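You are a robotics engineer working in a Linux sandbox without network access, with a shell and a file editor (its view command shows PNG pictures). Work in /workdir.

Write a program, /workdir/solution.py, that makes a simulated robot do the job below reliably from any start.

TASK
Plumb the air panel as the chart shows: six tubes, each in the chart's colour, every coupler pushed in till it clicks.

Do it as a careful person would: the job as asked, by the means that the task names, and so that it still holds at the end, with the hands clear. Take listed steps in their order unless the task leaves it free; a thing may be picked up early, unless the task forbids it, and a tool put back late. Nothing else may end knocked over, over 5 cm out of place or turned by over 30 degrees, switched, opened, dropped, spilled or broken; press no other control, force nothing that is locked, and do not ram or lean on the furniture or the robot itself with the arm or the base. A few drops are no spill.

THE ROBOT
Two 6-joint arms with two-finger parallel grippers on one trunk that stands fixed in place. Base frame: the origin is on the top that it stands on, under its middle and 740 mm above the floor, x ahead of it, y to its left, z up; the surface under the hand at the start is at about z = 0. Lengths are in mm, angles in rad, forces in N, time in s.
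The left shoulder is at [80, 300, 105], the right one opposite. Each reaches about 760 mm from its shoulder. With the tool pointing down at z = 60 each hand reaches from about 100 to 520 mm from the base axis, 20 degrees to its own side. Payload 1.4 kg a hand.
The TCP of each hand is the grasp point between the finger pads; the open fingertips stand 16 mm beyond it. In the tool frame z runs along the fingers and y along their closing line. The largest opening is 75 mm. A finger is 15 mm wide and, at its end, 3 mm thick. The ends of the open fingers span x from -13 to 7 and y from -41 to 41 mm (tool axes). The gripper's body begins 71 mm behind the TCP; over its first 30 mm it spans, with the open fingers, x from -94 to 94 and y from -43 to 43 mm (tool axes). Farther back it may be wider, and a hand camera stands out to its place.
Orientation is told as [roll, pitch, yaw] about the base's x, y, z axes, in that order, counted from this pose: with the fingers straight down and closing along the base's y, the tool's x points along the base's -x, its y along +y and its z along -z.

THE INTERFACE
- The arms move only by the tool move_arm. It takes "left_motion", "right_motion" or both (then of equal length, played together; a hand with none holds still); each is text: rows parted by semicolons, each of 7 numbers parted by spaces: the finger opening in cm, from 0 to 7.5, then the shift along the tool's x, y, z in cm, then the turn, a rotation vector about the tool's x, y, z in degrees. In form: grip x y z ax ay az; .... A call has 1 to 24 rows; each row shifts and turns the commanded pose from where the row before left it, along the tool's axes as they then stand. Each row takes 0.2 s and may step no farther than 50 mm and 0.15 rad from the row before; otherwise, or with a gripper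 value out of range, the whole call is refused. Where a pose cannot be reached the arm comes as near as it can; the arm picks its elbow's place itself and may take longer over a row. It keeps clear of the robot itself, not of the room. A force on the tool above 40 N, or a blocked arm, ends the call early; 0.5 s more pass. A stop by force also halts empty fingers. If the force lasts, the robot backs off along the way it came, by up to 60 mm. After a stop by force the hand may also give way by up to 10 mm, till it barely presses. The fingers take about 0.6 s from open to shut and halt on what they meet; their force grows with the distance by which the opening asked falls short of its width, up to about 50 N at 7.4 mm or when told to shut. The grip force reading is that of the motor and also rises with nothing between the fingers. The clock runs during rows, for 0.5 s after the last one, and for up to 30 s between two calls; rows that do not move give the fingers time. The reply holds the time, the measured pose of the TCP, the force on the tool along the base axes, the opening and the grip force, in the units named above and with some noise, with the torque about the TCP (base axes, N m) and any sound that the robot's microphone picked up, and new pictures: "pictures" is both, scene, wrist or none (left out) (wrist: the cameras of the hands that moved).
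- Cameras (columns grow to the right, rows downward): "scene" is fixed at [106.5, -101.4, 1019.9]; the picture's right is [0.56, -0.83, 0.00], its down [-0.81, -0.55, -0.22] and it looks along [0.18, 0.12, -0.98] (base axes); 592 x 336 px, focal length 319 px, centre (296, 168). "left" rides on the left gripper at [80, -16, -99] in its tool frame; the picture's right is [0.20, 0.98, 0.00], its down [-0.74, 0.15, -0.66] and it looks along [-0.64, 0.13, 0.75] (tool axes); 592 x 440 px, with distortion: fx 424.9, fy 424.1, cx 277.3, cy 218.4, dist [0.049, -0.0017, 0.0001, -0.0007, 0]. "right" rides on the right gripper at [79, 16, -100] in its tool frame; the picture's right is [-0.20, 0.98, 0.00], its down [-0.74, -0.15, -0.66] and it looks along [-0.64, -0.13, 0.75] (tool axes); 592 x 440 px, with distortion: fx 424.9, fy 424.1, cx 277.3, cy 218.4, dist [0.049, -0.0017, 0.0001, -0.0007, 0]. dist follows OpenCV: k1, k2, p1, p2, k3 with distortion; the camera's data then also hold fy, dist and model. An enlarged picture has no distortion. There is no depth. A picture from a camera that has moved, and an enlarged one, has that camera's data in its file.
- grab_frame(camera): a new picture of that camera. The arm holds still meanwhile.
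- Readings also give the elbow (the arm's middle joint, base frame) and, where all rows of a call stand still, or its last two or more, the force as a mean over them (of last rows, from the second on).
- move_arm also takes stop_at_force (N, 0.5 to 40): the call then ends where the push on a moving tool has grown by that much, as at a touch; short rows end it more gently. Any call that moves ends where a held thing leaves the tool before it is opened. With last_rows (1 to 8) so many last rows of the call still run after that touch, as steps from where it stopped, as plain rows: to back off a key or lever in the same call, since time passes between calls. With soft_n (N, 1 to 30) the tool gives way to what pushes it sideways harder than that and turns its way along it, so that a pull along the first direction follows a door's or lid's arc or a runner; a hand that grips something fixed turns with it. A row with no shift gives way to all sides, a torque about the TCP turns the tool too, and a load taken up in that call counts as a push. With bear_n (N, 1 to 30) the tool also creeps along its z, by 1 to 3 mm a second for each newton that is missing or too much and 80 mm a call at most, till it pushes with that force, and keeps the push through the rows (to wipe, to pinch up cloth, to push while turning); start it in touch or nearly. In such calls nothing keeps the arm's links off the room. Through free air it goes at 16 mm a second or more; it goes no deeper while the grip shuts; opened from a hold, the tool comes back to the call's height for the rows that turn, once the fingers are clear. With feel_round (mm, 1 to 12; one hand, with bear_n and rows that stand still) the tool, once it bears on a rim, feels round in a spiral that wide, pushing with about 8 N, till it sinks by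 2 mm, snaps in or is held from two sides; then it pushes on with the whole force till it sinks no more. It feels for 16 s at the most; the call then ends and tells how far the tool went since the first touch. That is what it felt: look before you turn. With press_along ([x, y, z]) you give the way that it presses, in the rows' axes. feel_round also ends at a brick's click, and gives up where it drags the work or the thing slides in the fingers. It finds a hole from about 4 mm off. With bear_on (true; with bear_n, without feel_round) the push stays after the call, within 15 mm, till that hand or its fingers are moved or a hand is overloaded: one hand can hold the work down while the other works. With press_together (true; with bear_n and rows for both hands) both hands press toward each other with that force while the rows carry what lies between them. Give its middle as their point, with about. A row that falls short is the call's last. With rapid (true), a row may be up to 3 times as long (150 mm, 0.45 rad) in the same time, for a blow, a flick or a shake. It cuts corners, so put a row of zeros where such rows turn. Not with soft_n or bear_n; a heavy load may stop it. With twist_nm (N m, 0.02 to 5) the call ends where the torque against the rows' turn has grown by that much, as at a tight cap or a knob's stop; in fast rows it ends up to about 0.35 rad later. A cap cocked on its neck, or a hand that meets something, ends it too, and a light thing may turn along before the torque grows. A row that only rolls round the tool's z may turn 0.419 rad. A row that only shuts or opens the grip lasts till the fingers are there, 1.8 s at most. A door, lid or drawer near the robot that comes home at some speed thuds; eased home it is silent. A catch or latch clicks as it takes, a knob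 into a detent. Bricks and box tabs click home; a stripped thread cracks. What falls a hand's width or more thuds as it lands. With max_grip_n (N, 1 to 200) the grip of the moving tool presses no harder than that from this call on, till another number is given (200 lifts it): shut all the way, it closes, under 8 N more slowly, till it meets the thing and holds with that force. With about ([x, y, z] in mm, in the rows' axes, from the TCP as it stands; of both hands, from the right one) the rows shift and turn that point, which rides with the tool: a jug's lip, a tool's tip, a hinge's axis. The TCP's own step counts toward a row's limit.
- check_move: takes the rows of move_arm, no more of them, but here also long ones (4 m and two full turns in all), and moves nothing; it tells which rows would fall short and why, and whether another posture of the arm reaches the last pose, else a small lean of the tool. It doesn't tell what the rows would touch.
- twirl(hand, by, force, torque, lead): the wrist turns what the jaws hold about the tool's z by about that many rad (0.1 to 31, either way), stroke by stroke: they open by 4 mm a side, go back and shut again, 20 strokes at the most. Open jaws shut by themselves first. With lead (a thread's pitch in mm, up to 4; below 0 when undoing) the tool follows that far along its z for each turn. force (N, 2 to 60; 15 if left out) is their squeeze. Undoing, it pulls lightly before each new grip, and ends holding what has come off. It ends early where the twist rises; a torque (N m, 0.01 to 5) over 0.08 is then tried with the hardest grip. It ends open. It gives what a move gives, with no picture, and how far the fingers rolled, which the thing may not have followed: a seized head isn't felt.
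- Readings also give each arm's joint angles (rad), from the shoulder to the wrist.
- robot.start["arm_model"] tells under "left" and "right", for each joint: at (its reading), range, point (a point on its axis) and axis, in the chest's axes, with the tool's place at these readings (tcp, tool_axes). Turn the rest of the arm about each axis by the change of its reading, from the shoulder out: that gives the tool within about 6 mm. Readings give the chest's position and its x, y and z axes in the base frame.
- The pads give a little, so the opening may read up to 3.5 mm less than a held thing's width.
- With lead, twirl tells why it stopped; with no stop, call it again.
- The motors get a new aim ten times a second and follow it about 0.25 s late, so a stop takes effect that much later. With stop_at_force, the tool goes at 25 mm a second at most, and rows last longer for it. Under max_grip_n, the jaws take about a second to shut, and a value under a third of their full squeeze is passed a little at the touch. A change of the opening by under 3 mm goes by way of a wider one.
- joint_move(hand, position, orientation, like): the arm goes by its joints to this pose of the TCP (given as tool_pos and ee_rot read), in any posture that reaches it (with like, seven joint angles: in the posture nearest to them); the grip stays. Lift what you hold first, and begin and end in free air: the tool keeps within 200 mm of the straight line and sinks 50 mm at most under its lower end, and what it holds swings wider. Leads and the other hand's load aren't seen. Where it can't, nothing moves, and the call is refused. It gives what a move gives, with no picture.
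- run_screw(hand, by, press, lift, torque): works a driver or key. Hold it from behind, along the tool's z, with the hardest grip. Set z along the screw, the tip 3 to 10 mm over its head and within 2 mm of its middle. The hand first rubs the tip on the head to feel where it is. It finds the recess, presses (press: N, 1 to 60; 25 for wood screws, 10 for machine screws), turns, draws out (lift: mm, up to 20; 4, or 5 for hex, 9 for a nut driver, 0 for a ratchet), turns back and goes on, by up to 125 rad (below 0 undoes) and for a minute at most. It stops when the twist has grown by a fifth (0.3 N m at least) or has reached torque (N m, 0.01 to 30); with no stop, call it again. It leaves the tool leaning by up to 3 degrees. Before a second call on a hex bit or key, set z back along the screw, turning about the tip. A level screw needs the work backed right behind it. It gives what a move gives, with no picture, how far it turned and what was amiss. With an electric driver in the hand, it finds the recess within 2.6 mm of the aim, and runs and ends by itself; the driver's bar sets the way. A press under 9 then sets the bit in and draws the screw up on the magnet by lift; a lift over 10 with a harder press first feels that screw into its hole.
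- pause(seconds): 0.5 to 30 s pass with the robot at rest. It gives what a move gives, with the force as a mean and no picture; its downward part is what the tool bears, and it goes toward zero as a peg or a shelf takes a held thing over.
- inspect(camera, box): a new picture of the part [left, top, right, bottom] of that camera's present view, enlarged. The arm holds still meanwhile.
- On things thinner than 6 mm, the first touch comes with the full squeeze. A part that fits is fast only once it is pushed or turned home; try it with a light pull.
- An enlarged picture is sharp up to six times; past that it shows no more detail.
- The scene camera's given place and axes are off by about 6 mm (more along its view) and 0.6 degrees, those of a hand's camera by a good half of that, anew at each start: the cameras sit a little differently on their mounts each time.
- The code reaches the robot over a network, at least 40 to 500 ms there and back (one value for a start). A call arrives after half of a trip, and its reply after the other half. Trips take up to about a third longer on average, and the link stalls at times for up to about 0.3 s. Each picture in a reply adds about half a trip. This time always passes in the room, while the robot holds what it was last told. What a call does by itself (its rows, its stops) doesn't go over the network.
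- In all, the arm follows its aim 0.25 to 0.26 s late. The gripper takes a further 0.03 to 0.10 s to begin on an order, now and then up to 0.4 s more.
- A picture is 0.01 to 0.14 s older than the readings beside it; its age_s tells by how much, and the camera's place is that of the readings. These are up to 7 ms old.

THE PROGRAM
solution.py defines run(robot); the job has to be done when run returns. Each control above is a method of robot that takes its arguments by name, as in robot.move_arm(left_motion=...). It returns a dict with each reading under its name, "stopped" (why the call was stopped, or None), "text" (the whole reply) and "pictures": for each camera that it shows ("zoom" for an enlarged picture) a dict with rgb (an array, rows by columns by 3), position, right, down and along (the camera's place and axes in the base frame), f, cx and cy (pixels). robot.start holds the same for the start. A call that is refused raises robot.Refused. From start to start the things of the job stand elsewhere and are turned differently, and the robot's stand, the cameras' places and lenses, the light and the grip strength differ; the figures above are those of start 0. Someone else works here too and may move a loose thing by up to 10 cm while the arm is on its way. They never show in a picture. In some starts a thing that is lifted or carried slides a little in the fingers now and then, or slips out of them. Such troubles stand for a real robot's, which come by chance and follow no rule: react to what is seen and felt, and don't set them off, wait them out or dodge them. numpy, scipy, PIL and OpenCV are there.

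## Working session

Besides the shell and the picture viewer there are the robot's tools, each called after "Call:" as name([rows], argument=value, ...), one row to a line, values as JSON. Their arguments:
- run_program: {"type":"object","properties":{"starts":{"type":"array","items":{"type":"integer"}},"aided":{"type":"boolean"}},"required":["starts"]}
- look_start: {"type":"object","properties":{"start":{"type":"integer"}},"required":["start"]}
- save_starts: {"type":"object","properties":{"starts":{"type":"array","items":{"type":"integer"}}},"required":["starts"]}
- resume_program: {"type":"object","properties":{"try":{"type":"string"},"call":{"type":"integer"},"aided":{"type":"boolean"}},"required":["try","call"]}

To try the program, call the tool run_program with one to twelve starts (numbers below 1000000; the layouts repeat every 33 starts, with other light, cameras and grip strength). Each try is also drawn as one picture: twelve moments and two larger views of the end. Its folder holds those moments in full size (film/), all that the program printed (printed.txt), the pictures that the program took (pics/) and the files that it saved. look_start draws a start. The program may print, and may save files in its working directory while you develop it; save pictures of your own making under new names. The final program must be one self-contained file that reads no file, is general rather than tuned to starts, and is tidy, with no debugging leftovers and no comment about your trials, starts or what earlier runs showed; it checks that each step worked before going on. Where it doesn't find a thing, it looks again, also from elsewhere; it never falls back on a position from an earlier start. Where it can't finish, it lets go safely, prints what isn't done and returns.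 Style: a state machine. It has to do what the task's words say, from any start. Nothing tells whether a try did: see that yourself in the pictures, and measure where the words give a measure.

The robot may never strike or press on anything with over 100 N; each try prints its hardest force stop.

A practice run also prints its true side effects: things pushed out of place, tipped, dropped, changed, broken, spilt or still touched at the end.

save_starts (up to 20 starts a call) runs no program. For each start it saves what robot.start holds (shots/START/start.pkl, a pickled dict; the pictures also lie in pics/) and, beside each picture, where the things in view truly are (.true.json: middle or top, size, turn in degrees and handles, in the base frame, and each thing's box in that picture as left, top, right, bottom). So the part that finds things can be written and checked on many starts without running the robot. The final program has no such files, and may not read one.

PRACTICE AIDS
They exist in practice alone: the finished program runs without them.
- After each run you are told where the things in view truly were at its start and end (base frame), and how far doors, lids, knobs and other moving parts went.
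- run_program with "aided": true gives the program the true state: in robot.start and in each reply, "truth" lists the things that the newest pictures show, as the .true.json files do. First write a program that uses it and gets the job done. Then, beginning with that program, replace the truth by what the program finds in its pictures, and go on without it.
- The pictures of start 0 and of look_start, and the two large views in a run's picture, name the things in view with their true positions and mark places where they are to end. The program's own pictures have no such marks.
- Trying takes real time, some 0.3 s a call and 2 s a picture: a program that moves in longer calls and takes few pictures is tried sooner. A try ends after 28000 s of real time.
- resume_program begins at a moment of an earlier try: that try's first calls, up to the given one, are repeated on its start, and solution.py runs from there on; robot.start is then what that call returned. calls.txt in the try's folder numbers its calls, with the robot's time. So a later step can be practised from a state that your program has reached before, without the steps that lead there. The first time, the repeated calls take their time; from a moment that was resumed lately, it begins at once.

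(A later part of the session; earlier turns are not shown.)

View /workdir/v/a.png

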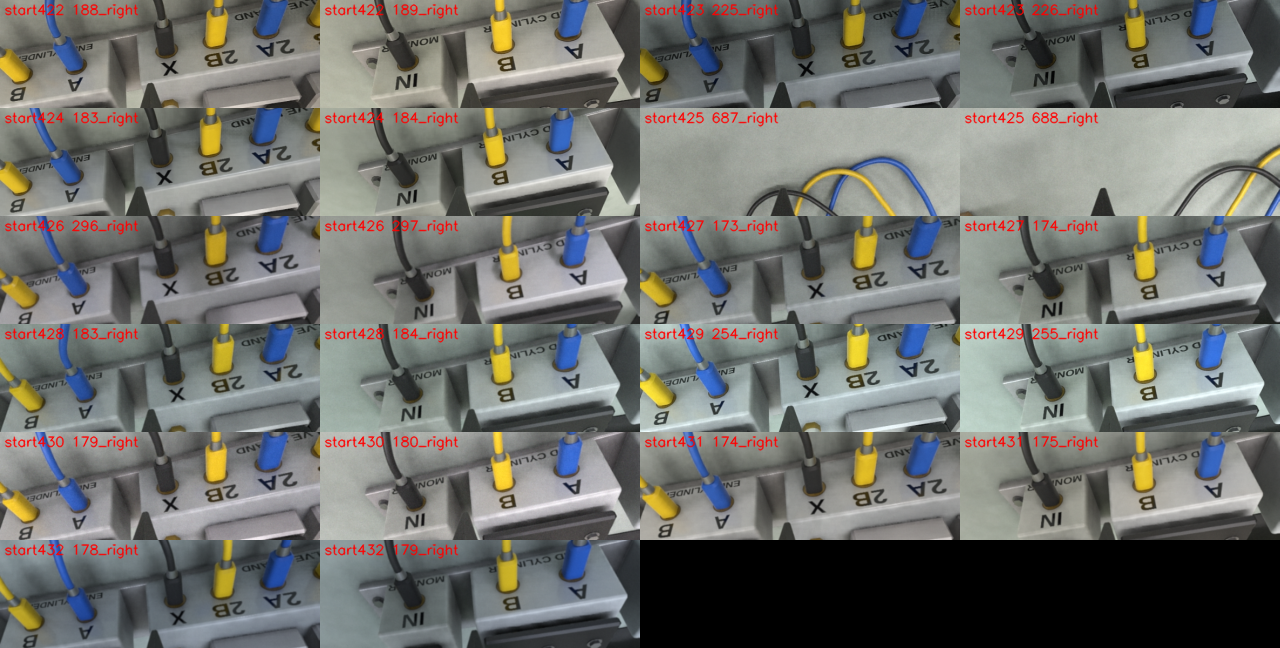

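```bash
cd /workdir && sed -n 1,480p plumb.py
```

```text
"""Plumbs the air panel: six tubes, twelve push-in couplers, seen with the hand cameras only."""
from dataclasses import dataclass
from functools import cached_property
from itertools import combinations, product

import cv2
import numpy as np
from scipy.optimize import least_squares
from scipy.sparse.csgraph import dijkstra
from scipy.spatial.transform import Rotation

BLUE, YELLOW, BLACK = range(3)
COLOURS = ('blue', 'yellow', 'black')
SIGN = {'left': 1, 'right': -1}
UP = np.array([0, 0, 1.0])

# The panel's ports from left to right, and their distance from its middle.
PORTS = ('OUT', 'SIDE A', 'SIDE B', 'P', '1A', '1B', '2A', '2B', 'X', 'END A', 'END B', 'IN')
PORT_Y = np.array([310, 230, 180, 100, 60, 20, -20, -60, -100, -180, -230, -310.0])
PORT_Z = 40.0
RING_RADIUS = 9.0


@dataclass(frozen=True)
class Tube:
    colour: int
    ports: tuple
    side: str
    layer: int      # counted from the panel's middle outward


CHART = (Tube(YELLOW, (2, 5), 'left', 0), Tube(BLUE, (6, 9), 'right', 0), Tube(BLUE, (1, 4), 'left', 1),
         Tube(YELLOW, (7, 10), 'right', 1), Tube(BLACK, (0, 3), 'left', 2), Tube(BLACK, (8, 11), 'right', 2))


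# ---------------------------------------------------------------- geometry

FINGERS_DOWN = np.diag([-1.0, 1.0, -1.0])


def unit(v):
    return v / np.linalg.norm(v, axis=-1, keepdims=True)


def turn(vector):
    return Rotation.from_rotvec(vector).as_matrix()


def turn_of(R):
    return Rotation.from_matrix(R).as_rotvec()


def attitude(roll, pitch, yaw):
    return Rotation.from_euler('xyz', [roll, pitch, yaw]).as_matrix() @ FINGERS_DOWN


def wrap(angle):
    return (angle + np.pi) % (2 * np.pi) - np.pi


def port_places(panel):
    x, y, yaw = panel
    return np.c_[x - np.sin(yaw) * PORT_Y, y + np.cos(yaw) * PORT_Y, np.full(12, PORT_Z)]


def lying(x, y, heading, dip=0.0, raised=0.0):
    """The pose of a coupler that rests on its lowest edge: its middle, and axes with x toward the nipple."""
    height = 7 * np.cos(dip) + max(-14 * np.sin(dip), 10 * np.sin(dip), 22 * np.sin(dip) - 3.8 * np.cos(dip))
    return np.array([x, y, height + raised]), turn(heading * UP) @ turn([0, dip, 0])


# ---------------------------------------------------------------- pictures

def sample(image, uv):
    uv = np.asarray(uv, np.float32) - 0.5
    flat = uv.reshape(-1, uv.shape[-2], 2)
    out = cv2.remap(image, flat[..., 0], flat[..., 1], cv2.INTER_LINEAR, borderMode=cv2.BORDER_REPLICATE)
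    return out.reshape(uv.shape[:-1] + image.shape[2:])


def paints(rgb):
    """How blue, how yellow or brass, and how black each pixel is, with the light's cast taken out."""
    f = rgb.astype(np.float32)
    bright = f.mean(2)
    plain = (bright > np.percentile(bright, 55)) & (np.ptp(f, axis=2) < 0.3 * bright)
    f = cv2.GaussianBlur(f / np.median(f[plain], axis=0).astype(np.float32), (0, 0), 0.6)
    bright = f.max(2)
    ground = cv2.morphologyEx(cv2.medianBlur(bright, 5), cv2.MORPH_CLOSE, np.ones((81, 81)))
    ground = cv2.blur(ground, (31, 31)).clip(0.6, 1.1)
    tint = (f[..., 2] - f[..., 0]) / (f[..., 2] + f[..., 0] + 0.15)
    blue = np.clip(0.5 + (tint - 0.22) / 0.2, 0, 1)
    warm = np.clip(0.5 - (tint + 0.22) / 0.2, 0, 1)
    black = np.clip(0.5 + (0.5 - bright / ground) / 0.22, 0, 1) * (1 - blue) * (1 - warm)
    sheen = cv2.morphologyEx(black, cv2.MORPH_CLOSE, cv2.getStructuringElement(cv2.MORPH_ELLIPSE, (15, 15)))
    black = np.maximum(black, sheen * np.clip((0.9 - bright / ground) / 0.12, 0, 1) * (1 - blue) * (1 - warm))
    return np.dstack([blue, warm, black]).astype(np.float32)


class View:
    """A picture with its camera; hidden marks the pixels that the fingers take up."""

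    def __init__(self, picture):
        self.rgb = picture['rgb']
        self.pos = self.axes = self.hidden = None
        self.f = np.array([picture['f'], picture.get('fy', picture['f'])], float)
        self.c = np.array([picture['cx'], picture['cy']], float)
        self.dist = np.asarray(picture.get('dist', np.zeros(5)), float)

    @cached_property
    def paint(self):
        return paints(self.rgb)

    def pixels(self, slopes):
        k1, k2, p1, p2, k3 = self.dist
        x, y = slopes[..., 0], slopes[..., 1]
        r2 = x * x + y * y
        gain = 1 + r2 * (k1 + r2 * (k2 + r2 * k3))
        return self.c + self.f * np.stack([x * gain + 2 * p1 * x * y + p2 * (r2 + 2 * x * x),
                                           y * gain + 2 * p2 * x * y + p1 * (r2 + 2 * y * y)], -1)

    def slopes(self, uv):
        xy = (uv - self.c) / self.f
        for _ in range(5):
            xy = xy + (uv - self.pixels(xy)) / self.f
        return xy

    def project(self, points):
        C = (points - self.pos) @ self.axes
        return self.pixels(C[..., :2] / np.maximum(C[..., 2:], 20))

    def rays(self, uv):
        xy = self.slopes(uv)
        return np.concatenate([xy, np.ones_like(xy[..., :1])], -1) @ self.axes.T

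    def meet(self, uv, point, normal):
        rays = self.rays(uv)
        return self.pos + rays * (((point - self.pos) @ normal) / (rays @ normal))[..., None]

    def shows(self, uv):
        inside = ((uv > 1) & (uv < np.array(self.rgb.shape[1::-1]) - 1)).all(-1)
        return inside & (sample(self.hidden, uv) < 0.5)


def find_rings(view):
    """The whole brass rings round free ports: (slopes of the middle, depth by size)."""
    f = cv2.GaussianBlur(view.rgb.astype(np.float32), (0, 0), 0.65)
    chroma = f[..., 0] - f[..., 2]
    warmth = chroma / (f.mean(2) + 10)
    warmth -= np.median(warmth[f.max(2) > np.percentile(f.max(2), 45)])
    rings, middles = [], []
    for level in (0.42, 0.3, 0.58):
        contours, tree = cv2.findContours((warmth > level).astype(np.uint8), cv2.RETR_CCOMP, cv2.CHAIN_APPROX_NONE)
        for contour, (_, _, child, parent) in zip(contours, tree[0] if contours else []):
            if parent >= 0 or child < 0 or len(contour) < 25:
                continue
            middle, size, angle = cv2.fitEllipse(contour)
            middle, radii = np.array(middle) + 0.5, np.array(size) / 2
            axes = turn(np.radians(angle) * UP)[:2, :2].T
            if radii[1] > 2.2 * radii[0] or any(np.linalg.norm(middle - m) < 6 for m in middles):
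                continue
            if np.std(np.linalg.norm((contour[:, 0] + 0.5 - middle) @ axes.T / radii, axis=1)) * radii[1] > 0.6:
                continue
            angles = np.linspace(0, 2 * np.pi, 48, endpoint=False)
            spokes = (np.c_[np.cos(angles), np.sin(angles)] * (radii + 0.5)) @ axes
            across = np.linspace(-1, 1, 29) * min(3.5, radii[0] / 3.5)
            profile = sample(chroma, middle + spokes[:, None] + unit(spokes)[:, None] * across[:, None])
            high, low = profile[:, :3].mean(1, keepdims=True), profile[:, -3:].mean(1, keepdims=True)
            if np.min(high - low) < max(0.3 * np.median(high - low), 1):
                continue
            share = np.clip((profile - low) / (high - low), 0, 1).mean(1)
            edge = middle + spokes + unit(spokes) * (across[-1] * (2 * share - 1))[:, None]
            anchor = view.pos + 200 * view.rays(middle)
            on_face = view.meet(edge, anchor, np.array([1.0, 0, 0])) - anchor
            (y, z), (narrow, wide), _ = cv2.fitEllipse(on_face[:, 1:].astype(np.float32))
            if wide < 1.35 * narrow:
                middles.append(middle)
                depth = 200 * 2 * RING_RADIUS / np.sqrt(narrow * wide)
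                rings.append((view.slopes(view.project(anchor + [0, y, z])), depth))
    return rings


def name_rings(view, rings, panel=None):
    """Tells the rings' ports by the pattern of their gaps, helped by the panel's rough pose if that is known.

    Returns (port, slopes) for each ring and the panel's pose that follows; no rings if the pattern is unclear.
    """
    if len(rings) < (4 if panel is None else 3):
        return [], None
    P = view.pos + np.array([np.r_[xy, 1] * depth for xy, depth in rings]) @ view.axes.T
    along = np.linalg.svd(P - P.mean(0))[2][0]
    spots = (P - P.mean(0)) @ along * np.sign(along[1])
    shifts = np.arange(-150, 151, 2.0) if panel is None else panel[1] + np.arange(-50, 51, 2.0)
    y = np.array([P[:, 1].mean() - shift + spots * scale for shift in shifts for scale in np.linspace(0.95, 1.05, 5)])
    options = np.abs(y[..., None] - PORT_Y).argmin(-1)
    costs = np.sqrt(np.mean((y - PORT_Y[options]) ** 2, axis=1))
    ports = options[costs.argmin()]
    rival = costs[(options != ports).any(1)].min(initial=np.inf)
    if costs.min() > 4 or rival < 2 * costs.min() + 2 or len(set(ports)) < len(ports):
        return [], None
    guess = np.r_[P[:, 0].mean(), (P[:, 1] - PORT_Y[ports]).mean(), 0]
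    return [(port, xy) for port, (xy, _) in zip(ports, rings)], guess


def match_rings(view, rings, panel, within):
    """The rings that lie near a port of the known panel: (port, slopes)."""
    C = (port_places(panel) - view.pos) @ view.axes
    matches = []
    for xy, depth in rings:
        miss = np.linalg.norm(C[:, :2] - xy * C[:, 2:], axis=1)
        port = miss.argmin()
        if miss[port] < within and abs(depth / C[port, 2] - 1) < 0.15:
            matches.append((port, xy))
    return matches


def find_fingers(views):
    """The shut fingers are what is dark in every picture: their mask and the pixel of their tip."""
    greys = [cv2.GaussianBlur(view.rgb.mean(2), (0, 0), 0.6) for view in views]
    bright = np.percentile([g / np.percentile(g[:130], 70) for g in greys], 80, axis=0)
    dark = cv2.morphologyEx((bright < 0.55).astype(np.uint8), cv2.MORPH_OPEN, np.ones((3, 3)))
    _, labels, stats, _ = cv2.connectedComponentsWithStats(dark)
    rows, cols = np.nonzero(labels == 1 + stats[1:, cv2.CC_STAT_AREA].argmax())
    mask = np.zeros(dark.shape, np.float32)
    for row in np.unique(rows):
        mask[row, cols[rows == row].min():cols[rows == row].max() + 1] = 1
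    tip = np.array([cols[rows < rows.min() + 6].mean() + 0.5, rows.min()])
    return cv2.dilate(mask, np.ones((7, 7))), tip


# ---------------------------------------------------------------- couplers

def prism(start, start_radius, end, end_radius, flat=0.414):
    ring = np.array([(a * p, b * q) for a in (1, -1) for b in (1, -1) for p, q in ((1, flat), (flat, 1))])
    return np.vstack([np.c_[np.full(8, x), radius * ring] for x, radius in ((start, start_radius), (end, end_radius))])


# A coupler along its own x: brass nipple, body, steel collar and the first bit of tube.
PARTS = np.array([prism(10, 3.5, 21.2, 3.2), prism(-16, 7, 10, 7, 0.55), prism(-22, 3.9, -16, 5),
                  prism(-32, 3, -22, 3)])
NIPPLE_TIP = np.array([22.0, 0, 0])
NIPPLE_LENGTH = 12.0
SEATED_DEPTH = 8.5      # a nipple that seems to be in less deep than this may not be latched
LOOSE_DEPTH = 4.5       # and less deep than this, it is not


class Patch:
    """The pixels round a coupler's presumed place, and how well a pose of the coupler explains them.

    Paint that the pose leaves unexplained may be a neighbour's; it counts by the weight stray.
    """

    def __init__(self, view, colour, pose, margin, grain, stray=0.5):
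        self.view, self.colour, self.blur, self.stray = view, colour, 1.5 * grain, stray
        self.depth = max((pose[0] - view.pos) @ view.axes[:, 2], 20)
        outline = self.outlines(pose).reshape(-1, 2)
        grid = [np.arange(a - margin, b + margin, grain) for a, b in zip(outline.min(0), outline.max(0))]
        self.xy = np.stack(np.meshgrid(*grid), -1).reshape(-1, 2).astype(np.float32)
        self.xy = self.xy[self.distance(outline) < margin]
        uv = view.pixels(self.xy / self.depth)
        self.seen = view.shows(uv).astype(np.float32)
        paint = sample(view.paint, uv)
        self.own, self.warm = paint[:, colour], paint[:, YELLOW]
        self.other = paint.sum(1) - self.own

    def outlines(self, pose):
        C = (PARTS @ pose[1].T + pose[0] - self.view.pos) @ self.view.axes
        return (C[..., :2] / np.maximum(C[..., 2:], 20) * self.depth).astype(np.float32)

    def distance(self, points):
        hull = cv2.convexHull(points)[:, 0]
        outward = unit((np.roll(hull, -1, 0) - hull)[:, ::-1] * np.float32([1, -1]))
        return (outward @ self.xy.T - (outward * hull).sum(1)[:, None]).max(0)

    def cover(self, pose):
        """The share of each pixel that each part takes up, nearer parts hiding farther ones."""
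        outlines, free, shares = self.outlines(pose), 1.0, [None] * len(PARTS)
        for i in np.argsort(np.abs(PARTS[:, :, 0].mean(1) - (self.view.pos - pose[0]) @ pose[1][:, 0])):
            shares[i] = free * np.clip(0.5 - self.distance(outlines[i]) / self.blur, 0, 1)
            free = free - shares[i]
        return shares

    def misfit(self, pose):
        nipple, body, collar, stub = self.cover(pose)
        painted = body + stub + nipple * (self.colour == YELLOW) + 0.4 * collar * (self.colour == BLACK)
        missing = (painted - self.own) * self.seen * (1 - 0.6 * self.other)
        missing = np.maximum(missing, self.stray * missing)
        return missing if self.colour == YELLOW else np.r_[missing, 1.25 * (nipple - self.warm) * self.seen]

    def fit(self, pose_of, start, steps, spread=np.inf):
        """Gauss-Newton over the parameters of pose_of: (parameters, cost)."""
        x = start = np.array(start, float)
        steps = np.array(steps, float)

        def residuals(x):
            return np.r_[self.misfit(pose_of(x)), 2 * (x - start) / spread]

        r = residuals(x)
        for _ in range(8):
            J = np.array([residuals(x + d) - residuals(x - d) for d in np.diag(steps) / 2])
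            dx = np.linalg.solve(J @ J.T + 0.01 * np.eye(len(x)), -J @ r) * steps
            for gain in (2.0, 1.0, 0.4):
                better = residuals(x + gain * dx)
                if better @ better < r @ r:
                    x, r = x + gain * dx, better
                    break
            else:
                break
        return x, r @ r

    def grades(self, pose):
        """How much of the body is in view, and the share of the right paint on each part and round them."""
        nipple, body, collar, stub = self.cover(pose)
        gap = np.min([self.distance(outline) for outline in self.outlines(pose)], 0)

        def share(paint, where):
            return float(((paint * where) @ self.seen + 0.5) / (where @ self.seen + 1))

        return dict(seen=float(body @ self.seen / (body.sum() + 1)), body=share(self.own, body),
                    covered=share(self.other, body), nipple=share(self.warm, nipple), collar=share(self.warm, collar),
                    stub=share(self.own, stub) + 0.6 * share(self.other, stub),
                    halo=share(self.own, 1.0 * ((gap > 1.2) & (gap < 4))))


@dataclass(eq=False)
class Coupler:
    colour: int
    place: np.ndarray
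    heading: float
    dip: float = 0.0
    raised: float = 0.0
    score: float = 0.0
    clutter: float = 0.0
    tube: Tube = None

    @property
    def pose(self):
        return lying(*self.place, self.heading, self.dip, self.raised)


class Surroundings:
    """A map of the other tubes and couplers round a coupler, in its own axes and counted from the grip."""
    OWN = (prism(8, 5.5, 24, 5), prism(-18, 9, 12, 9, 0.55), prism(-24, 6, -15, 7), prism(-70, 10, -18, 5))
    X, Y = (axis.ravel() for axis in np.meshgrid(np.arange(-60, 61, 2.0), np.arange(-50, 51, 2.0)))

    def __init__(self, view, coupler, height_of=lambda colour, places: np.full(len(places), 9.0)):
        """height_of tells how high a tube of a colour would be at places."""
        middle, axes = coupler.pose
        foreign = [(view.paint[..., colour] > 0.7).astype(np.float32) for colour in range(3)]
        for part, colour in [*zip(self.OWN, (YELLOW, BLACK, BLACK, coupler.colour)), (self.OWN[1], coupler.colour)]:
            outline = view.project(part @ axes.T + middle).clip(-2000, 2000).astype(np.int32)
            cv2.fillConvexPoly(foreign[colour], cv2.convexHull(outline), 0)
        self.places = middle[:2] + np.c_[self.X + GRIP_STATION, self.Y] @ axes[:2, :2].T
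        self.taken = self.low = np.zeros(len(self.X))
        for colour in range(3):
            z = height_of(colour, self.places)
            uv = view.project(np.c_[self.places, z])
            there = np.where(view.shows(uv), sample(foreign[colour], uv), 0.04)
            self.taken, self.low = np.maximum(self.taken, there), np.maximum(self.low, there * (z < 24))

    def within(self, x0, x1, y, half_width):
        return (self.X >= x0) & (self.X <= x1) & (np.abs(self.Y - y) <= half_width)

    def clutter(self, along=0):
        """The share of the open fingers' room on the table that other things take up."""
        return self.low[self.within(along - 9, along + 9, 0, 17)].mean()

    def berth_cost(self, berth, face):
        """How badly a spot suits for the fingers to come down at, and for the coupler to be lifted from."""
        blocked = np.maximum(self.taken, self.places[:, 0] > face - 4)
        crowding = sum(blocked[self.within(berth[0] - 14, berth[0] + 32, berth[1], width)].mean() for width in (12, 20))
        distance = np.hypot(*berth)
        way = np.array(berth) / max(distance, 1)
        ahead = self.X * way[0] + self.Y * way[1]
        swept = (np.abs(self.X * way[1] - self.Y * way[0]) < 8) & (ahead > 0) & (ahead < distance)
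        shoving = (self.taken * ahead)[swept].sum() / 2000
        return crowding + shoving + distance / 600 + max(berth[0], 0) * self.clutter() / 60

    def berths(self, face, failed):
        """The spots round the coupler, the best first; those near one that has failed come later."""
        def cost(berth):
            nearness = sum(np.exp(-np.sum(np.subtract(berth, other) ** 2) / 800) for other in failed)
            return self.berth_cost(berth, face) + 0.3 * nearness

        return sorted(((x, y) for x in range(-42, 22, 7) for y in range(-35, 36, 7)), key=cost)

    def landing(self, berth):
        """Where along the coupler's line, between the berth and the grip, the open fingers best go down."""
        return min(np.linspace(0, berth[0], 4), key=lambda along: self.clutter(along) + abs(along) / 600)


def fit_lying(view, colour, place, presumed=()):
    """The coupler that lies about there, or None. Presumed headings are tried first."""
    def pose_of(x):
        return lying(*x)

    patch = Patch(view, colour, lying(*place, 0), 28, 1.8)
    headings = np.linspace(-np.pi, np.pi, 24, endpoint=False)
    costs = np.array([np.sum(patch.misfit(lying(*place, heading)) ** 2) for heading in headings])
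    lows = [i for i in np.argsort(costs) if costs[i] <= min(costs[i - 1], costs[(i + 1) % 24])][:3]
    rough = sorted((patch.fit(pose_of, [*place, headings[i]], [1.5, 1.5, 0.12]) for i in lows), key=lambda fit: fit[1])
    starts = [(*place, heading) for heading in presumed] + [x for x, _ in rough]
    starts.append(rough[0][0] + np.r_[-4 * np.cos(rough[0][0][2]), -4 * np.sin(rough[0][0][2]), np.pi])
    best = None
    for x in starts:
        patch = Patch(view, colour, lying(*x), 6, 0.7)
        x, _ = patch.fit(pose_of, [*x, 0], [0.6, 0.6, 0.04, 0.06], np.r_[[np.inf] * 3, 0.15])
        g = patch.grades(lying(*x))
        if g['seen'] < 0.6 or g['body'] < 0.4 or g['body'] + g['covered'] < 0.8 or g['halo'] > 0.45:
            continue
        score = g['body'] - g['halo'] + 0.5 * g['seen'] + 0.4 * min(g['nipple'], 0.5) + 0.3 * g['stub'] - 0.9
        backward = np.cos(x[2]) < -0.3 and all(np.cos(x[2] - heading) < 0.5 for heading in presumed)
        score -= 0.22 * backward + 0.7 * max(-0.15 - x[3], 0)       # pointing backward or up is unlikely
        score -= 0.7 * (colour != YELLOW) * max(g['collar'] - g['nipple'], 0)     # brass shows at the wrong end
        if best is None or score > best.score:
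            best = Coupler(colour, x[:2], wrap(x[2]), np.clip(x[3], -0.1, 0.4), score=score, clutter=g['covered'])
        if score > 0.75:
            break
    if best:
        best.clutter = max(best.clutter, Surroundings(view, best).clutter())
    return best


def find_couplers(view, colour, wanted):
    """The couplers of this colour on the table, where wanted(places) holds. Bodies are thicker than tubes."""
    mask = ((view.paint[..., colour] > 0.5) & (view.hidden < 0.5)).astype(np.uint8)
    width = cv2.distanceTransform(cv2.morphologyEx(mask, cv2.MORPH_CLOSE, np.ones((3, 3))), cv2.DIST_L2, 5)
    rows, cols = np.nonzero((width >= cv2.dilate(width, np.ones((5, 5)))) & (width > 4))
    P = view.meet(np.c_[cols, rows] + 0.5, 7 * UP, UP)
    radius = width[rows, cols] * ((P - view.pos) @ view.axes[:, 2]) / view.f[0]
    keep = (radius > 5) & (radius < 16) & (np.linalg.norm(P - view.pos, axis=1) < 480) & wanted(P[:, :2])
    found, tried = [], []
    for place in P[keep][np.argsort(-radius[keep]), :2]:
        if all(np.linalg.norm(place - other) > 11 for other in tried):
            coupler = fit_lying(view, colour, place)
            tried.append(place)
            if coupler:
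                found.append(coupler)
                tried.append(coupler.place)
    return found


def tube_points(views, grid):
    """For each colour, the points of a grid at which all views show that colour, or another tube that hides it."""
    own = bare = 0
    for view in views:
        uv = view.project(grid)
        painted, seen = sample(cv2.dilate(view.paint, np.ones((7, 7))), uv) > 0.5, view.shows(uv)
        own, bare = own + (painted & seen[..., None]), bare + (seen & ~painted.any(-1))
    return [grid[(count >= 2) & (bare <= count // 5)] for count in np.moveaxis(own, -1, 0)]


def way_along(places, end):
    """How far places on a tube are from one of its couplers. Gaps count many times, so other tubes seem far away."""
    nodes = np.vstack([end, places])
    steps = np.linalg.norm(nodes[:, None] - nodes, axis=2)
    steps[0] = steps[:, 0] = np.maximum(steps[0] - 35, 1)
    return 35 + dijkstra(steps + steps ** 3 / 600, indices=0)[1:]


def bit_of_tube(clouds, colour, place):
    """The tube at this place as a stand-in for a coupler, or None if it has no clear direction."""
    near = clouds[colour][np.linalg.norm(clouds[colour][:, :2] - place, axis=1) < 18]
    (width, length), axes = np.linalg.eigh(np.cov(near[:, :2].T, bias=True))
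    if len(near) < 20 or length < max(3 * width, 60):
        return None
    middle, (dx, dy) = near.mean(0), axes[:, 1] * np.copysign(1, axes[0, 1])
    beside, along = np.abs((np.vstack(clouds) - middle)[:, :2] @ axes).T
    clutter = max(np.sum((along < 18) & (beside < 24)) / len(near) - 1, 0)
    return Coupler(colour, middle[:2], np.arctan2(dy, dx), raised=max(middle[2] - 18, -1), clutter=clutter)


def depth_in_port(views, colour, mouth, facing):
    """How deep a coupler's nipple sits in a port: minus infinity for an empty port, None for a hidden one."""
    def pose_of(x):
        return mouth + facing @ ([*x, 0] - NIPPLE_TIP), facing

    seated = pose_of([NIPPLE_LENGTH, 0])
    patches = [Patch(view, colour, pose_of([8, 0]), 11, 0.8, stray=1.0) for view in views]
    clear = [g['seen'] - g['covered'] for g in (patch.grades(seated) for patch in patches)]
    if max(clear) < 0.6:
```

```bash
cd /workdir && sed -n 480,930p plumb.py
```

```text
    if max(clear) < 0.6:
        return None
    patch = patches[np.argmax(clear)]
    x, _ = min((patch.fit(pose_of, [depth, 0], [0.8, 0.8], 6) for depth in (NIPPLE_LENGTH, 4)), key=lambda fit: fit[1])
    g = patch.grades(pose_of(x))
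    return x[0] if g['body'] > 0.6 * (1 - g['covered']) and abs(x[1]) < 6 else -np.inf


def distinct(couplers):
    """One sighting for each coupler, the best first."""
    kept = []
    for coupler in sorted(couplers, key=lambda c: -c.score):
        if all(np.linalg.norm(coupler.place - other.place) > 16 for other in kept):
            kept.append(coupler)
    return kept


# ---------------------------------------------------------------- arms

JOINTS = [0, 1, 3, 4, 5, 6]
STIFFNESS = np.array([170, 200, 200, 12.5, 12.5, 12.5])   # of the joints, N m per rad
FINGER_TIP = np.array([0, 0, 16.0])                # tool frame
FINGER_CORNER = np.array([5.0, 0, 15.6])           # the point of the shut fingers that the camera sees as their tip
GRIP_STATION = -7.0                                # where along the coupler the fingertips take it


@dataclass
class Stop:
    """A stop on a hand's way: its true pose, mm a row on the way there, a push, a new opening, rows of rest."""
    p: np.ndarray = None
    R: np.ndarray = None
    pace: float = 45.0
    force: np.ndarray = None
    opening: float = None
    wait: int = 0


def as_text(rows):
    return '; '.join(' '.join(f'{x:.4f}' for x in row) for row in rows)


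class Chain:
    """An arm's kinematics."""
    MASSES = (1.0, 0.8, 0.4, 0.4, 0.6)

    def __init__(self, start, side):
        model, chest = start['arm_model'][side], np.array(start['chest position'])
        self.at = np.array(model['at'])[JOINTS]
        self.range = np.array(model['range'])[JOINTS]
        self.point = np.array(model['point'])[JOINTS] + chest
        self.axis = unit(np.array(model['axis'])[JOINTS])
        self.tcp = np.array(model['tcp']) + chest
        self.tool = Rotation.from_matrix(np.array(model['tool_axes']).T).as_matrix()
        self.cross = np.array([np.cross(np.eye(3), axis) for axis in self.axis])

    def forward(self, q):
        """For each row of joint angles: the TCP, the tool's axes, and each joint's point and axis."""
        q = np.atleast_2d(q)
        R, shift, points, axes = np.tile(np.eye(3), (len(q), 1, 1)), np.zeros((len(q), 3)), [], []
        for i, K in enumerate(self.cross):
            points.append(R @ self.point[i] + shift)
            axes.append(R @ self.axis[i])
            angle = (q[:, i] - self.at[i])[:, None, None]
            R = R @ (np.eye(3) + np.sin(angle) * K + (1 - np.cos(angle)) * (K @ K))
            shift = points[-1] - R @ self.point[i]
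        return R @ self.tcp + shift, R @ self.tool, np.stack(points, 1), np.stack(axes, 1)

    def jacobian(self, q):
        p, R, points, axes = (x[0] for x in self.forward(q))
        return p, R, np.vstack([np.cross(axes, p - points).T, axes.T])

    def inverse(self, p, R, q):
        """The joint angles for a pose, and how far they stay from their limits."""
        for _ in range(60):
            p1, R1, J = self.jacobian(q)
            miss = np.r_[p - p1, 200 * turn_of(R @ R1.T)]
            if np.abs(miss).max() < 0.01:
                return q, np.minimum(q - self.range[:, 0], self.range[:, 1] - q).min()
            J[3:] *= 200
            step = np.linalg.solve(J.T @ J + 4 * np.eye(6), J.T @ miss)
            q = q + step * min(1, 0.4 / np.abs(step).max())
        return q, -1.0

    def load(self, q):
        """The weight's torque on the three joints that carry it."""
        p, R, points, axes = self.forward(q)
        middles = [(points[:, i] + points[:, i + 1]) / 2 for i in (1, 2, 3)] + [points[:, 5], p + R @ [-44.0, 0, -100]]
        return np.stack([sum(9.81e-3 * mass * (np.cross(UP, middle - points[:, j]) * axes[:, j]).sum(1)
                             for mass, middle in zip(self.MASSES[j - 1:], middles[j - 1:])) for j in (1, 2, 3)], 1)

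    def shift(self, q, dq):
        """How the tool's pose changes when the joints turn on by dq."""
        p0, R0, _, _ = self.forward(q)
        p1, R1, _, _ = self.forward(q + dq)
        return p1 - p0, R1 @ R0.transpose(0, 2, 1)


class Hand:
    """One arm's readings, and the errors that lie between them and the truth.

    error holds six joint offsets, the sag of three joints under load, and the camera mount's shift and turn.
    """
    SPREAD = np.r_[np.radians([1, 1, 1, 3, 2, 3, 0.2, 0.2, 0.4]), 3, 3, 3, np.radians([0.3, 0.3, 0.3])]

    def __init__(self, start, side):
        self.side, self.chain = side, Chain(start, side)
        self.error, self.sightings = np.zeros(15), []
        self.fingers = self.tip_slopes = None
        self.read(start)
        self.aim, self.opening = (self.p, self.R), self.gap
        picture = start['pictures'][side]
        self.mount_pos = self.R.T @ (np.array(picture['position']) - self.p)
        axes = np.c_[picture['right'], picture['down'], picture['along']]
        self.mount_axes = Rotation.from_matrix(self.R.T @ axes).as_matrix()

    def read(self, reply):
        self.p = np.array(reply[self.side + '_tool_pos'])
        self.R = attitude(*reply[self.side + '_ee_rot'])
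        self.q = np.array(reply[self.side + '_joint angles'])[JOINTS]
        self.gap = reply[self.side + '_finger_gap']

    def correction(self, q, error, load=None):
        q = np.atleast_2d(q)
        dq = np.tile(error[:6], (len(q), 1))
        dq[:, 1:4] += error[6:9] * (self.chain.load(q) if load is None else load)
        return self.chain.shift(q, dq)

    def pose(self):
        """Where the tool truly is."""
        dp, dR = self.correction(self.q, self.error)
        return self.p + dp[0], dR[0] @ self.R

    def command(self, p, R, force=None):
        """What to command so that the tool truly stands at this pose, pushing with this force: (p, R, margin)."""
        q, p1, R1 = self.q, p, R
        for _ in range(3):
            q, margin = self.chain.inverse(p1, R1, q)
            dp, dR = self.correction(q, self.error)
            p1, R1 = p - dp[0], dR[0].T @ R
        if force is not None:
            dp, dR = self.chain.shift(q, self.chain.jacobian(q)[2][:3].T @ force / 1000 / STIFFNESS)
            p1, R1 = p1 + dp[0], dR[0] @ R1
        return p1, R1, margin

    def rows(self, way):
        """The rows that lead from the last commanded pose along a way."""
        (p0, R0), rows = self.aim, []
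        for stop in way:
            self.opening = self.opening if stop.opening is None else stop.opening
            if stop.p is not None:
                p, R, _ = self.command(stop.p, stop.R, stop.force)
                twist = turn_of(R0.T @ R)
                count = int(np.ceil(max(np.linalg.norm(p - p0) / stop.pace, np.linalg.norm(twist) / 0.14, 1)))
                for _ in range(count):
                    rows.append(np.r_[self.opening / 10, R0.T @ (p - p0) / 10 / count, np.degrees(twist) / count])
                    R0 = R0 @ turn(twist / count)
                p0 = p
            rows += [self.still_row()] * stop.wait
        self.aim = (p0, R0)
        return rows

    def still_row(self):
        return np.r_[self.opening / 10, np.zeros(6)]

    def mount(self, error):
        return self.mount_pos + error[9:12], turn(error[12:15]) @ self.mount_axes

    def place(self, view):
        """Sets a view's camera where this hand's camera now is."""
        (p, R), (offset, axes) = self.pose(), self.mount(self.error)
        view.pos, view.axes, view.hidden = p + R @ offset, R @ axes, self.fingers
        return view

    def view(self, picture):
        return self.place(View(picture))

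    def note(self, matches):
        for port, xy in matches:
            self.sightings.append(np.r_[self.q, self.p, self.R.ravel(), self.chain.load(self.q)[0], port, xy])

    def misfit(self, error, panel):
        """How far the rays to the sighted rings and to the fingertips pass them by, in standard deviations."""
        offset, axes = self.mount(error)
        out = [error / self.SPREAD]
        if self.sightings:
            S = np.array(self.sightings)
            dp, dR = self.correction(S[:, :6], error, S[:, 18:21])
            R = dR @ S[:, 9:18].reshape(-1, 3, 3)
            rings = port_places(panel)[S[:, 21].astype(int)]
            C = np.einsum('ni,nij->nj', rings - S[:, 6:9] - dp - R @ offset, R @ axes)
            miss = (C[:, :2] - S[:, 22:24] * C[:, 2:]).ravel() / 0.8
            out.append(miss / (1 + miss ** 2 / 9) ** 0.25)
        if self.tip_slopes is not None:
            C = (FINGER_CORNER - offset) @ axes
            out.append((C[:2] - self.tip_slopes * C[2]) / 0.3)
        return np.concatenate(out)


def calibrate(hands, panel):
    """Fits the panel's pose and the hands' errors to all sightings."""
    def residuals(x):
        return np.concatenate([[x[2] / 0.05]] + [h.misfit(e, x[:3]) for h, e in zip(hands, x[3:].reshape(-1, 15))])

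    scale = np.concatenate([[5, 5, 0.01]] + [Hand.SPREAD] * len(hands))
    x = least_squares(residuals, np.concatenate([panel] + [h.error for h in hands]), x_scale=scale, max_nfev=20).x
    for hand, error in zip(hands, x[3:].reshape(-1, 15)):
        hand.error = error
    return x[:3]


# ---------------------------------------------------------------- the job

# Poses for the left hand (x, y, z, pitch, yaw); the right hand's are their mirror images.
SURVEY_POSES = ((300, 170, 110, -0.5, -0.35), (365, 190, 85, -0.5, 0.25), (365, 280, 85, -0.45, 0.0),
                (330, 300, 130, -0.35, -0.25))
SPARE_SURVEY_POSES = ((310, 130, 120, -0.45, -0.15), (320, 220, 105, -0.45, -0.5), (350, 130, 90, -0.5, 0.0),
                      (290, 240, 125, -0.45, 0.0))
LOOKOUTS = ((230, 130, 135, 0.0, -0.35), (220, 200, 135, 0.0, 0.0), (225, 345, 135, 0.0, 0.0))
SPARE_LOOKOUTS = ((300, 390, 130, -0.05, 0.0), (300, 260, 130, -0.05, 0.0), (300, 130, 130, -0.05, -0.2),
                  (300, 125, 130, -0.05, -0.7), (190, 170, 125, 0.1, -0.2), (190, 330, 125, 0.1, 0.2))
PORT_LOOKOUTS = ((-32, 115, 115, -0.3, 0.0), (-32, 255, 115, -0.3, 0.0))     # from the panel's middle
SPARE_PORT_LOOKOUTS = ((-32, 185, 115, -0.3, 0.0), (-45, 120, 115, -0.3, -0.3))
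TRAVEL_Z = 85.0         # of the TCP: fingers and a held coupler clear the plugged couplers
WORK_PITCH = -0.47      # leans the gripper back, clear of the panel's top
OPENING = 24.0
# Ways to take a coupler: (pitch, turn against its heading). Shutting jaws bring a slightly turned coupler into line.
WORK_GRIPS = tuple((pitch, slant) for pitch in (WORK_PITCH, -0.6) for slant in (0, 0.4, -0.4))
SHIFT_GRIPS = ((-0.2, 0), (0.05, 0), (-0.3, np.pi), (0.05, np.pi), (0.3, 0), (0.3, np.pi))     # these suit no port
TUG_GRIPS = (SHIFT_GRIPS, WORK_GRIPS[:3])
# Corners of the gripper and its camera in the tool frame.
GRIPPER = np.array([(x, side * y, z) for side in (1, -1) for x, y, z in (
    (-6, 15, 16), (6, 15, 16), (-29, 24, -21), (-61, 37, -44), (-96, 43, -60), (-94, 43, -101), (94, 43, -71),
    (105, 40, -105))])
SEARCH = ((0, 0), (0, 4.5), (0, -4.5), (4.5, 0), (-4.5, 0), (0, 9))   # sideways and upward offsets at a port
FEED = ((-2, 0), (1, 0), (4, 1), (7, 3), (9, 6), (11, 10), (12, 14))  # steps of (depth, force) into a port
# The nipple's dip in each push. Rocking frees a wedged nipple; leaning back takes the fingers off the panel's edge.
DIPS = (0.0, 0.0, -0.14, 0.12)
MOST_TRIES = 13         # for one port
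MOST_MISSES = 3         # tries in a row that get no hold of a coupler, before its tube is tugged
MOST_TUGS = 4           # for one tube
MOST_REFUSALS = 3
MOST_SECONDS = 1200


@dataclass
class Shot:
    """A picture of the survey, with the readings beside it and the rings in it."""
    hand: Hand
    reply: dict
    view: View
    rings: list


def mirrored(pose, side):
    x, y, z, pitch, yaw = pose
    return np.array([x, y * SIGN[side], z], float), attitude(0, pitch, yaw * SIGN[side])


def at_height(p, z):
    return np.r_[p[:2], z]


class Job:
    """The state machine. Each state is a method that returns the next state."""

    def __init__(self, robot):
        self.robot, self.reply = robot, robot.start
        self.hands = {side: Hand(robot.start, side) for side in SIGN}
        self.panel = None
        self.loose, self.fresh = [], False
        self.plugged, self.reseated = set(), set()
        self.tries, self.misses = np.zeros(12), np.zeros(12)
        self.failed = [[] for _ in PORTS]      # for each port, the berths from which its coupler could not be reached
        self.tugs, self.refusals = dict.fromkeys(CHART, 0), 0
        self.port = self.target = self.hand = self.grip = None
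        self.berth = (0, 0)  # where the hand comes down and goes up again, along and beside the coupler
        self.landing = 0.0   # where along the coupler the fingers open
        self.checked = True  # whether the ports were looked at since the last piece of work
        self.doubt = False   # whether something happened since then that calls for a look at them
        self.held = None     # the held coupler's pose in the tool frame
        self.seat = None     # the offset and dip of the last push
        self.slid = 0.0      # how far it seems to have slid upward since it was taken
        self.retaken = False

    # ---- moving and looking

    def move(self, ways, pictures='none', keep_aim=False):
        """Leads hands along ways, counted from where they are or, with keep_aim, from their last command.

        Returns what was heard.
        """
        rows = {}
        for hand, way in ways.items():
            if not keep_aim:
                hand.aim = (hand.p, hand.R)
            rows[hand] = hand.rows(way)
        count, heard = max(map(len, rows.values())), ''
        for first in range(0, count, 24):
            motions = {hand.side + '_motion': as_text((own + [hand.still_row()] * count)[first:min(first + 24, count)])
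                       for hand, own in rows.items()}
            self.reply = self.robot.move_arm(pictures=pictures, **motions)
            heard += str(self.reply.get('heard', ''))
            self.doubt |= 'pop' in heard
            for hand in self.hands.values():
                hand.read(self.reply)
            if self.reply['stopped'] or 'out of reach' in self.reply['text']:
                for hand in ways:
                    hand.aim = (hand.p, hand.R)
                break
        return heard

    def go(self, *way, **options):
        return self.move({self.hand: way}, **options)

    def picture(self, hand):
        return self.reply['pictures'].get(hand.side) or self.robot.grab_frame(camera=hand.side)['pictures'][hand.side]

    def settle(self, p, R, within, free_axis):
        """Works the hand to a pose against the joints' friction; along one axis it may stay off. Returns the miss."""
        for count in range(4):
            miss = p - self.hand.pose()[0]
            across = miss - free_axis * (miss @ free_axis)
            if np.linalg.norm(across) < within or count == 3:
                return np.linalg.norm(miss)
            self.go(Stop(p - free_axis * (miss @ free_axis) * (abs(miss @ free_axis) > 6), R))

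    @staticmethod
    def way_to(hand, p, R, pace=45.0):
        """A way that rises to the travel height, crosses, and comes down."""
        p0, R0 = hand.pose()
        way = [Stop(at_height(p0, TRAVEL_Z), R0, pace)] if p0[2] < TRAVEL_Z - 15 else []
        if p[2] < TRAVEL_Z - 15:
            way.append(Stop(at_height(p, TRAVEL_Z), R, pace))
        return way + [Stop(p, R, pace)]

    def within_reach(self, hand, p, R):
        """Whether the hand can come down to this pose within its joints' ranges, clear of the table and the panel."""
        x, y, z = ((p + GRIPPER @ R.T - at_height(self.panel, 0)) @ turn(self.panel[2] * UP)).T
        in_panel = (np.abs(y) < 365) & (((x > -3) & (z < 72)) | ((x > 5) & (z < 112)))
        if z[GRIPPER[:, 2] < 0].min() < 16 or in_panel.any():
            return False
        return all(hand.command(point, R)[2] > 0.06 for point in (at_height(p, TRAVEL_Z), p))

    def can_work_at(self, hand, p, R):
        """Whether a pose is within reach and clear of the robot itself too."""
        if not self.within_reach(hand, p, R):
            return False
        p0, R0, rows = hand.p, hand.R, []
        for point in (at_height(p, TRAVEL_Z), p):
            p1, R1, _ = hand.command(point, R)
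            rows.append(np.r_[OPENING / 10, R0.T @ (p1 - p0) / 10, np.degrees(turn_of(R0.T @ R1))])
            p0, R0 = p1, R1
        return 'fall short' not in self.robot.check_move(**{hand.side + '_motion': as_text(rows)})['text']

    def park(self, hands):
        """Takes hands back to their own side."""
        homes = {hand: mirrored(LOOKOUTS[-1], hand.side) for hand in hands}
        ways = {hand: self.way_to(hand, p, R) for hand, (p, R) in homes.items()
                if np.linalg.norm(hand.pose()[0] - p) > 30}
        if ways:
            self.move(ways)

    def look_around(self, pose, origin=np.zeros(3)):
        """Both hands go to a pose with shut fingers and take a picture."""
        ways = {}
        for hand in self.hands.values():
            p, R = mirrored(pose, hand.side)
            hand.opening, ways[hand] = 0, self.way_to(hand, origin + p, R)
        self.move(ways, pictures='wrist')
        return [(hand, self.picture(hand)) for hand in self.hands.values()]

    def look_at_ports(self):
        """How deep each port's coupler sits, from more places while one is hidden. A whole ring is an empty port."""
        views, depths, facing = [], {}, turn(self.panel[2] * UP)
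        for count, pose in enumerate(PORT_LOOKOUTS + SPARE_PORT_LOOKOUTS, 1):
            views += [hand.view(picture) for hand, picture in self.look_around(pose, at_height(self.panel, 0))]
            if count >= len(PORT_LOOKOUTS):
                depths = {port: depth_in_port(views, tube.colour, port_places(self.panel)[port], facing)
                          for tube in CHART for port in tube.ports}
                for view in views:
                    depths.update((port, -np.inf) for port, _ in match_rings(view, find_rings(view), self.panel, 8))
                if None not in depths.values():
                    break
        return depths

    def note_rings(self, shots, match):
        """Places the shots' cameras by the present errors; the rings named by match become the hands' sightings."""
        for hand in self.hands.values():
            hand.sightings = []
        for shot in shots:
            shot.hand.read(shot.reply)
            shot.hand.place(shot.view)
            shot.hand.note(match(shot))

    def recalibrate(self):
        self.panel = calibrate(list(self.hands.values()), self.panel)

    # ---- keeping track of the couplers

    def on_table(self, places):
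        x, y = ((places - self.panel[:2]) @ turn(self.panel[2] * UP)[:2, :2]).T
        return (x < -8) & (x > -330) & (np.abs(y) < 520)

    def open_ports(self, tube):
        return [port for port in tube.ports if port not in self.plugged]

    def is_loose(self, view, coupler):
        """Whether a sighting is of a coupler on the table, and not of a plugged one in the same line of sight."""
        ports = [port for tube in CHART if tube.colour == coupler.colour for port in tube.ports if port in self.plugged]
        plugged = port_places(self.panel)[ports] - [NIPPLE_TIP[0] - NIPPLE_LENGTH, 0, 0]
        misses = np.linalg.norm(np.cross(plugged - view.pos, unit(coupler.pose[0] - view.pos)), axis=1)
        return self.on_table(coupler.place[None])[0] and np.all(misses > 13)

    def couplers_in(self, views):
        colours = {tube.colour for tube in CHART if self.open_ports(tube)}
        return [c for view in views for colour in colours for c in find_couplers(view, colour, self.on_table)
                if c.score > 0.25 and self.is_loose(view, c)]

    def mismatch(self, tube, ends):
        """How unlikely couplers are to be this tube's loose ends: too few, badly seen, far from its ports, or not
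        side by side as an untouched tube's are."""
        middle = port_places(self.panel)[list(tube.ports), 1].mean()
        cost = 80 * (len(self.open_ports(tube)) - len(ends))
        cost += sum((end.place[1] - middle) ** 2 / 2000 + 60 * (1 - end.score) for end in ends)
        if len(ends) == 2:
            apart, askew = np.linalg.norm(ends[0].place - ends[1].place), wrap(ends[0].heading - ends[1].heading)
            cost += min(2 * abs(apart - 63) + 60 * abs(askew), 25)
        return cost

    def take_stock(self, sightings):
        """Gives each loose coupler its tube, and tells whether all were seen well."""
        self.loose, self.fresh = [], True
        for colour in range(3):
            tubes = [tube for tube in CHART if tube.colour == colour]
            found = distinct([c for c in sightings if c.colour == colour])[:6]
            choices = [[ends for count in range(len(self.open_ports(tube)) + 1) for ends in combinations(found, count)]
                       for tube in tubes]
            shares = [share for share in product(*choices) if not set(share[0]) & set(share[1])]
            for tube, ends in zip(tubes, min(shares, key=lambda share: sum(map(self.mismatch, tubes, share)))):
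                for end in ends:
                    end.tube = tube
                    self.loose.append(end)
        return sum(c.score > 0.55 for c in self.loose) + len(self.plugged) == 12

    def ends_of(self, tube):
        """A tube's loose couplers, from left to right as seen along them."""
        ends = [c for c in self.loose if c.tube == tube]
        left = sum((c.pose[1][:2, 1] for c in ends), np.array([0, 0.5]))
        return sorted(ends, key=lambda c: -c.place @ left)

    def lie_under(self, port):
```

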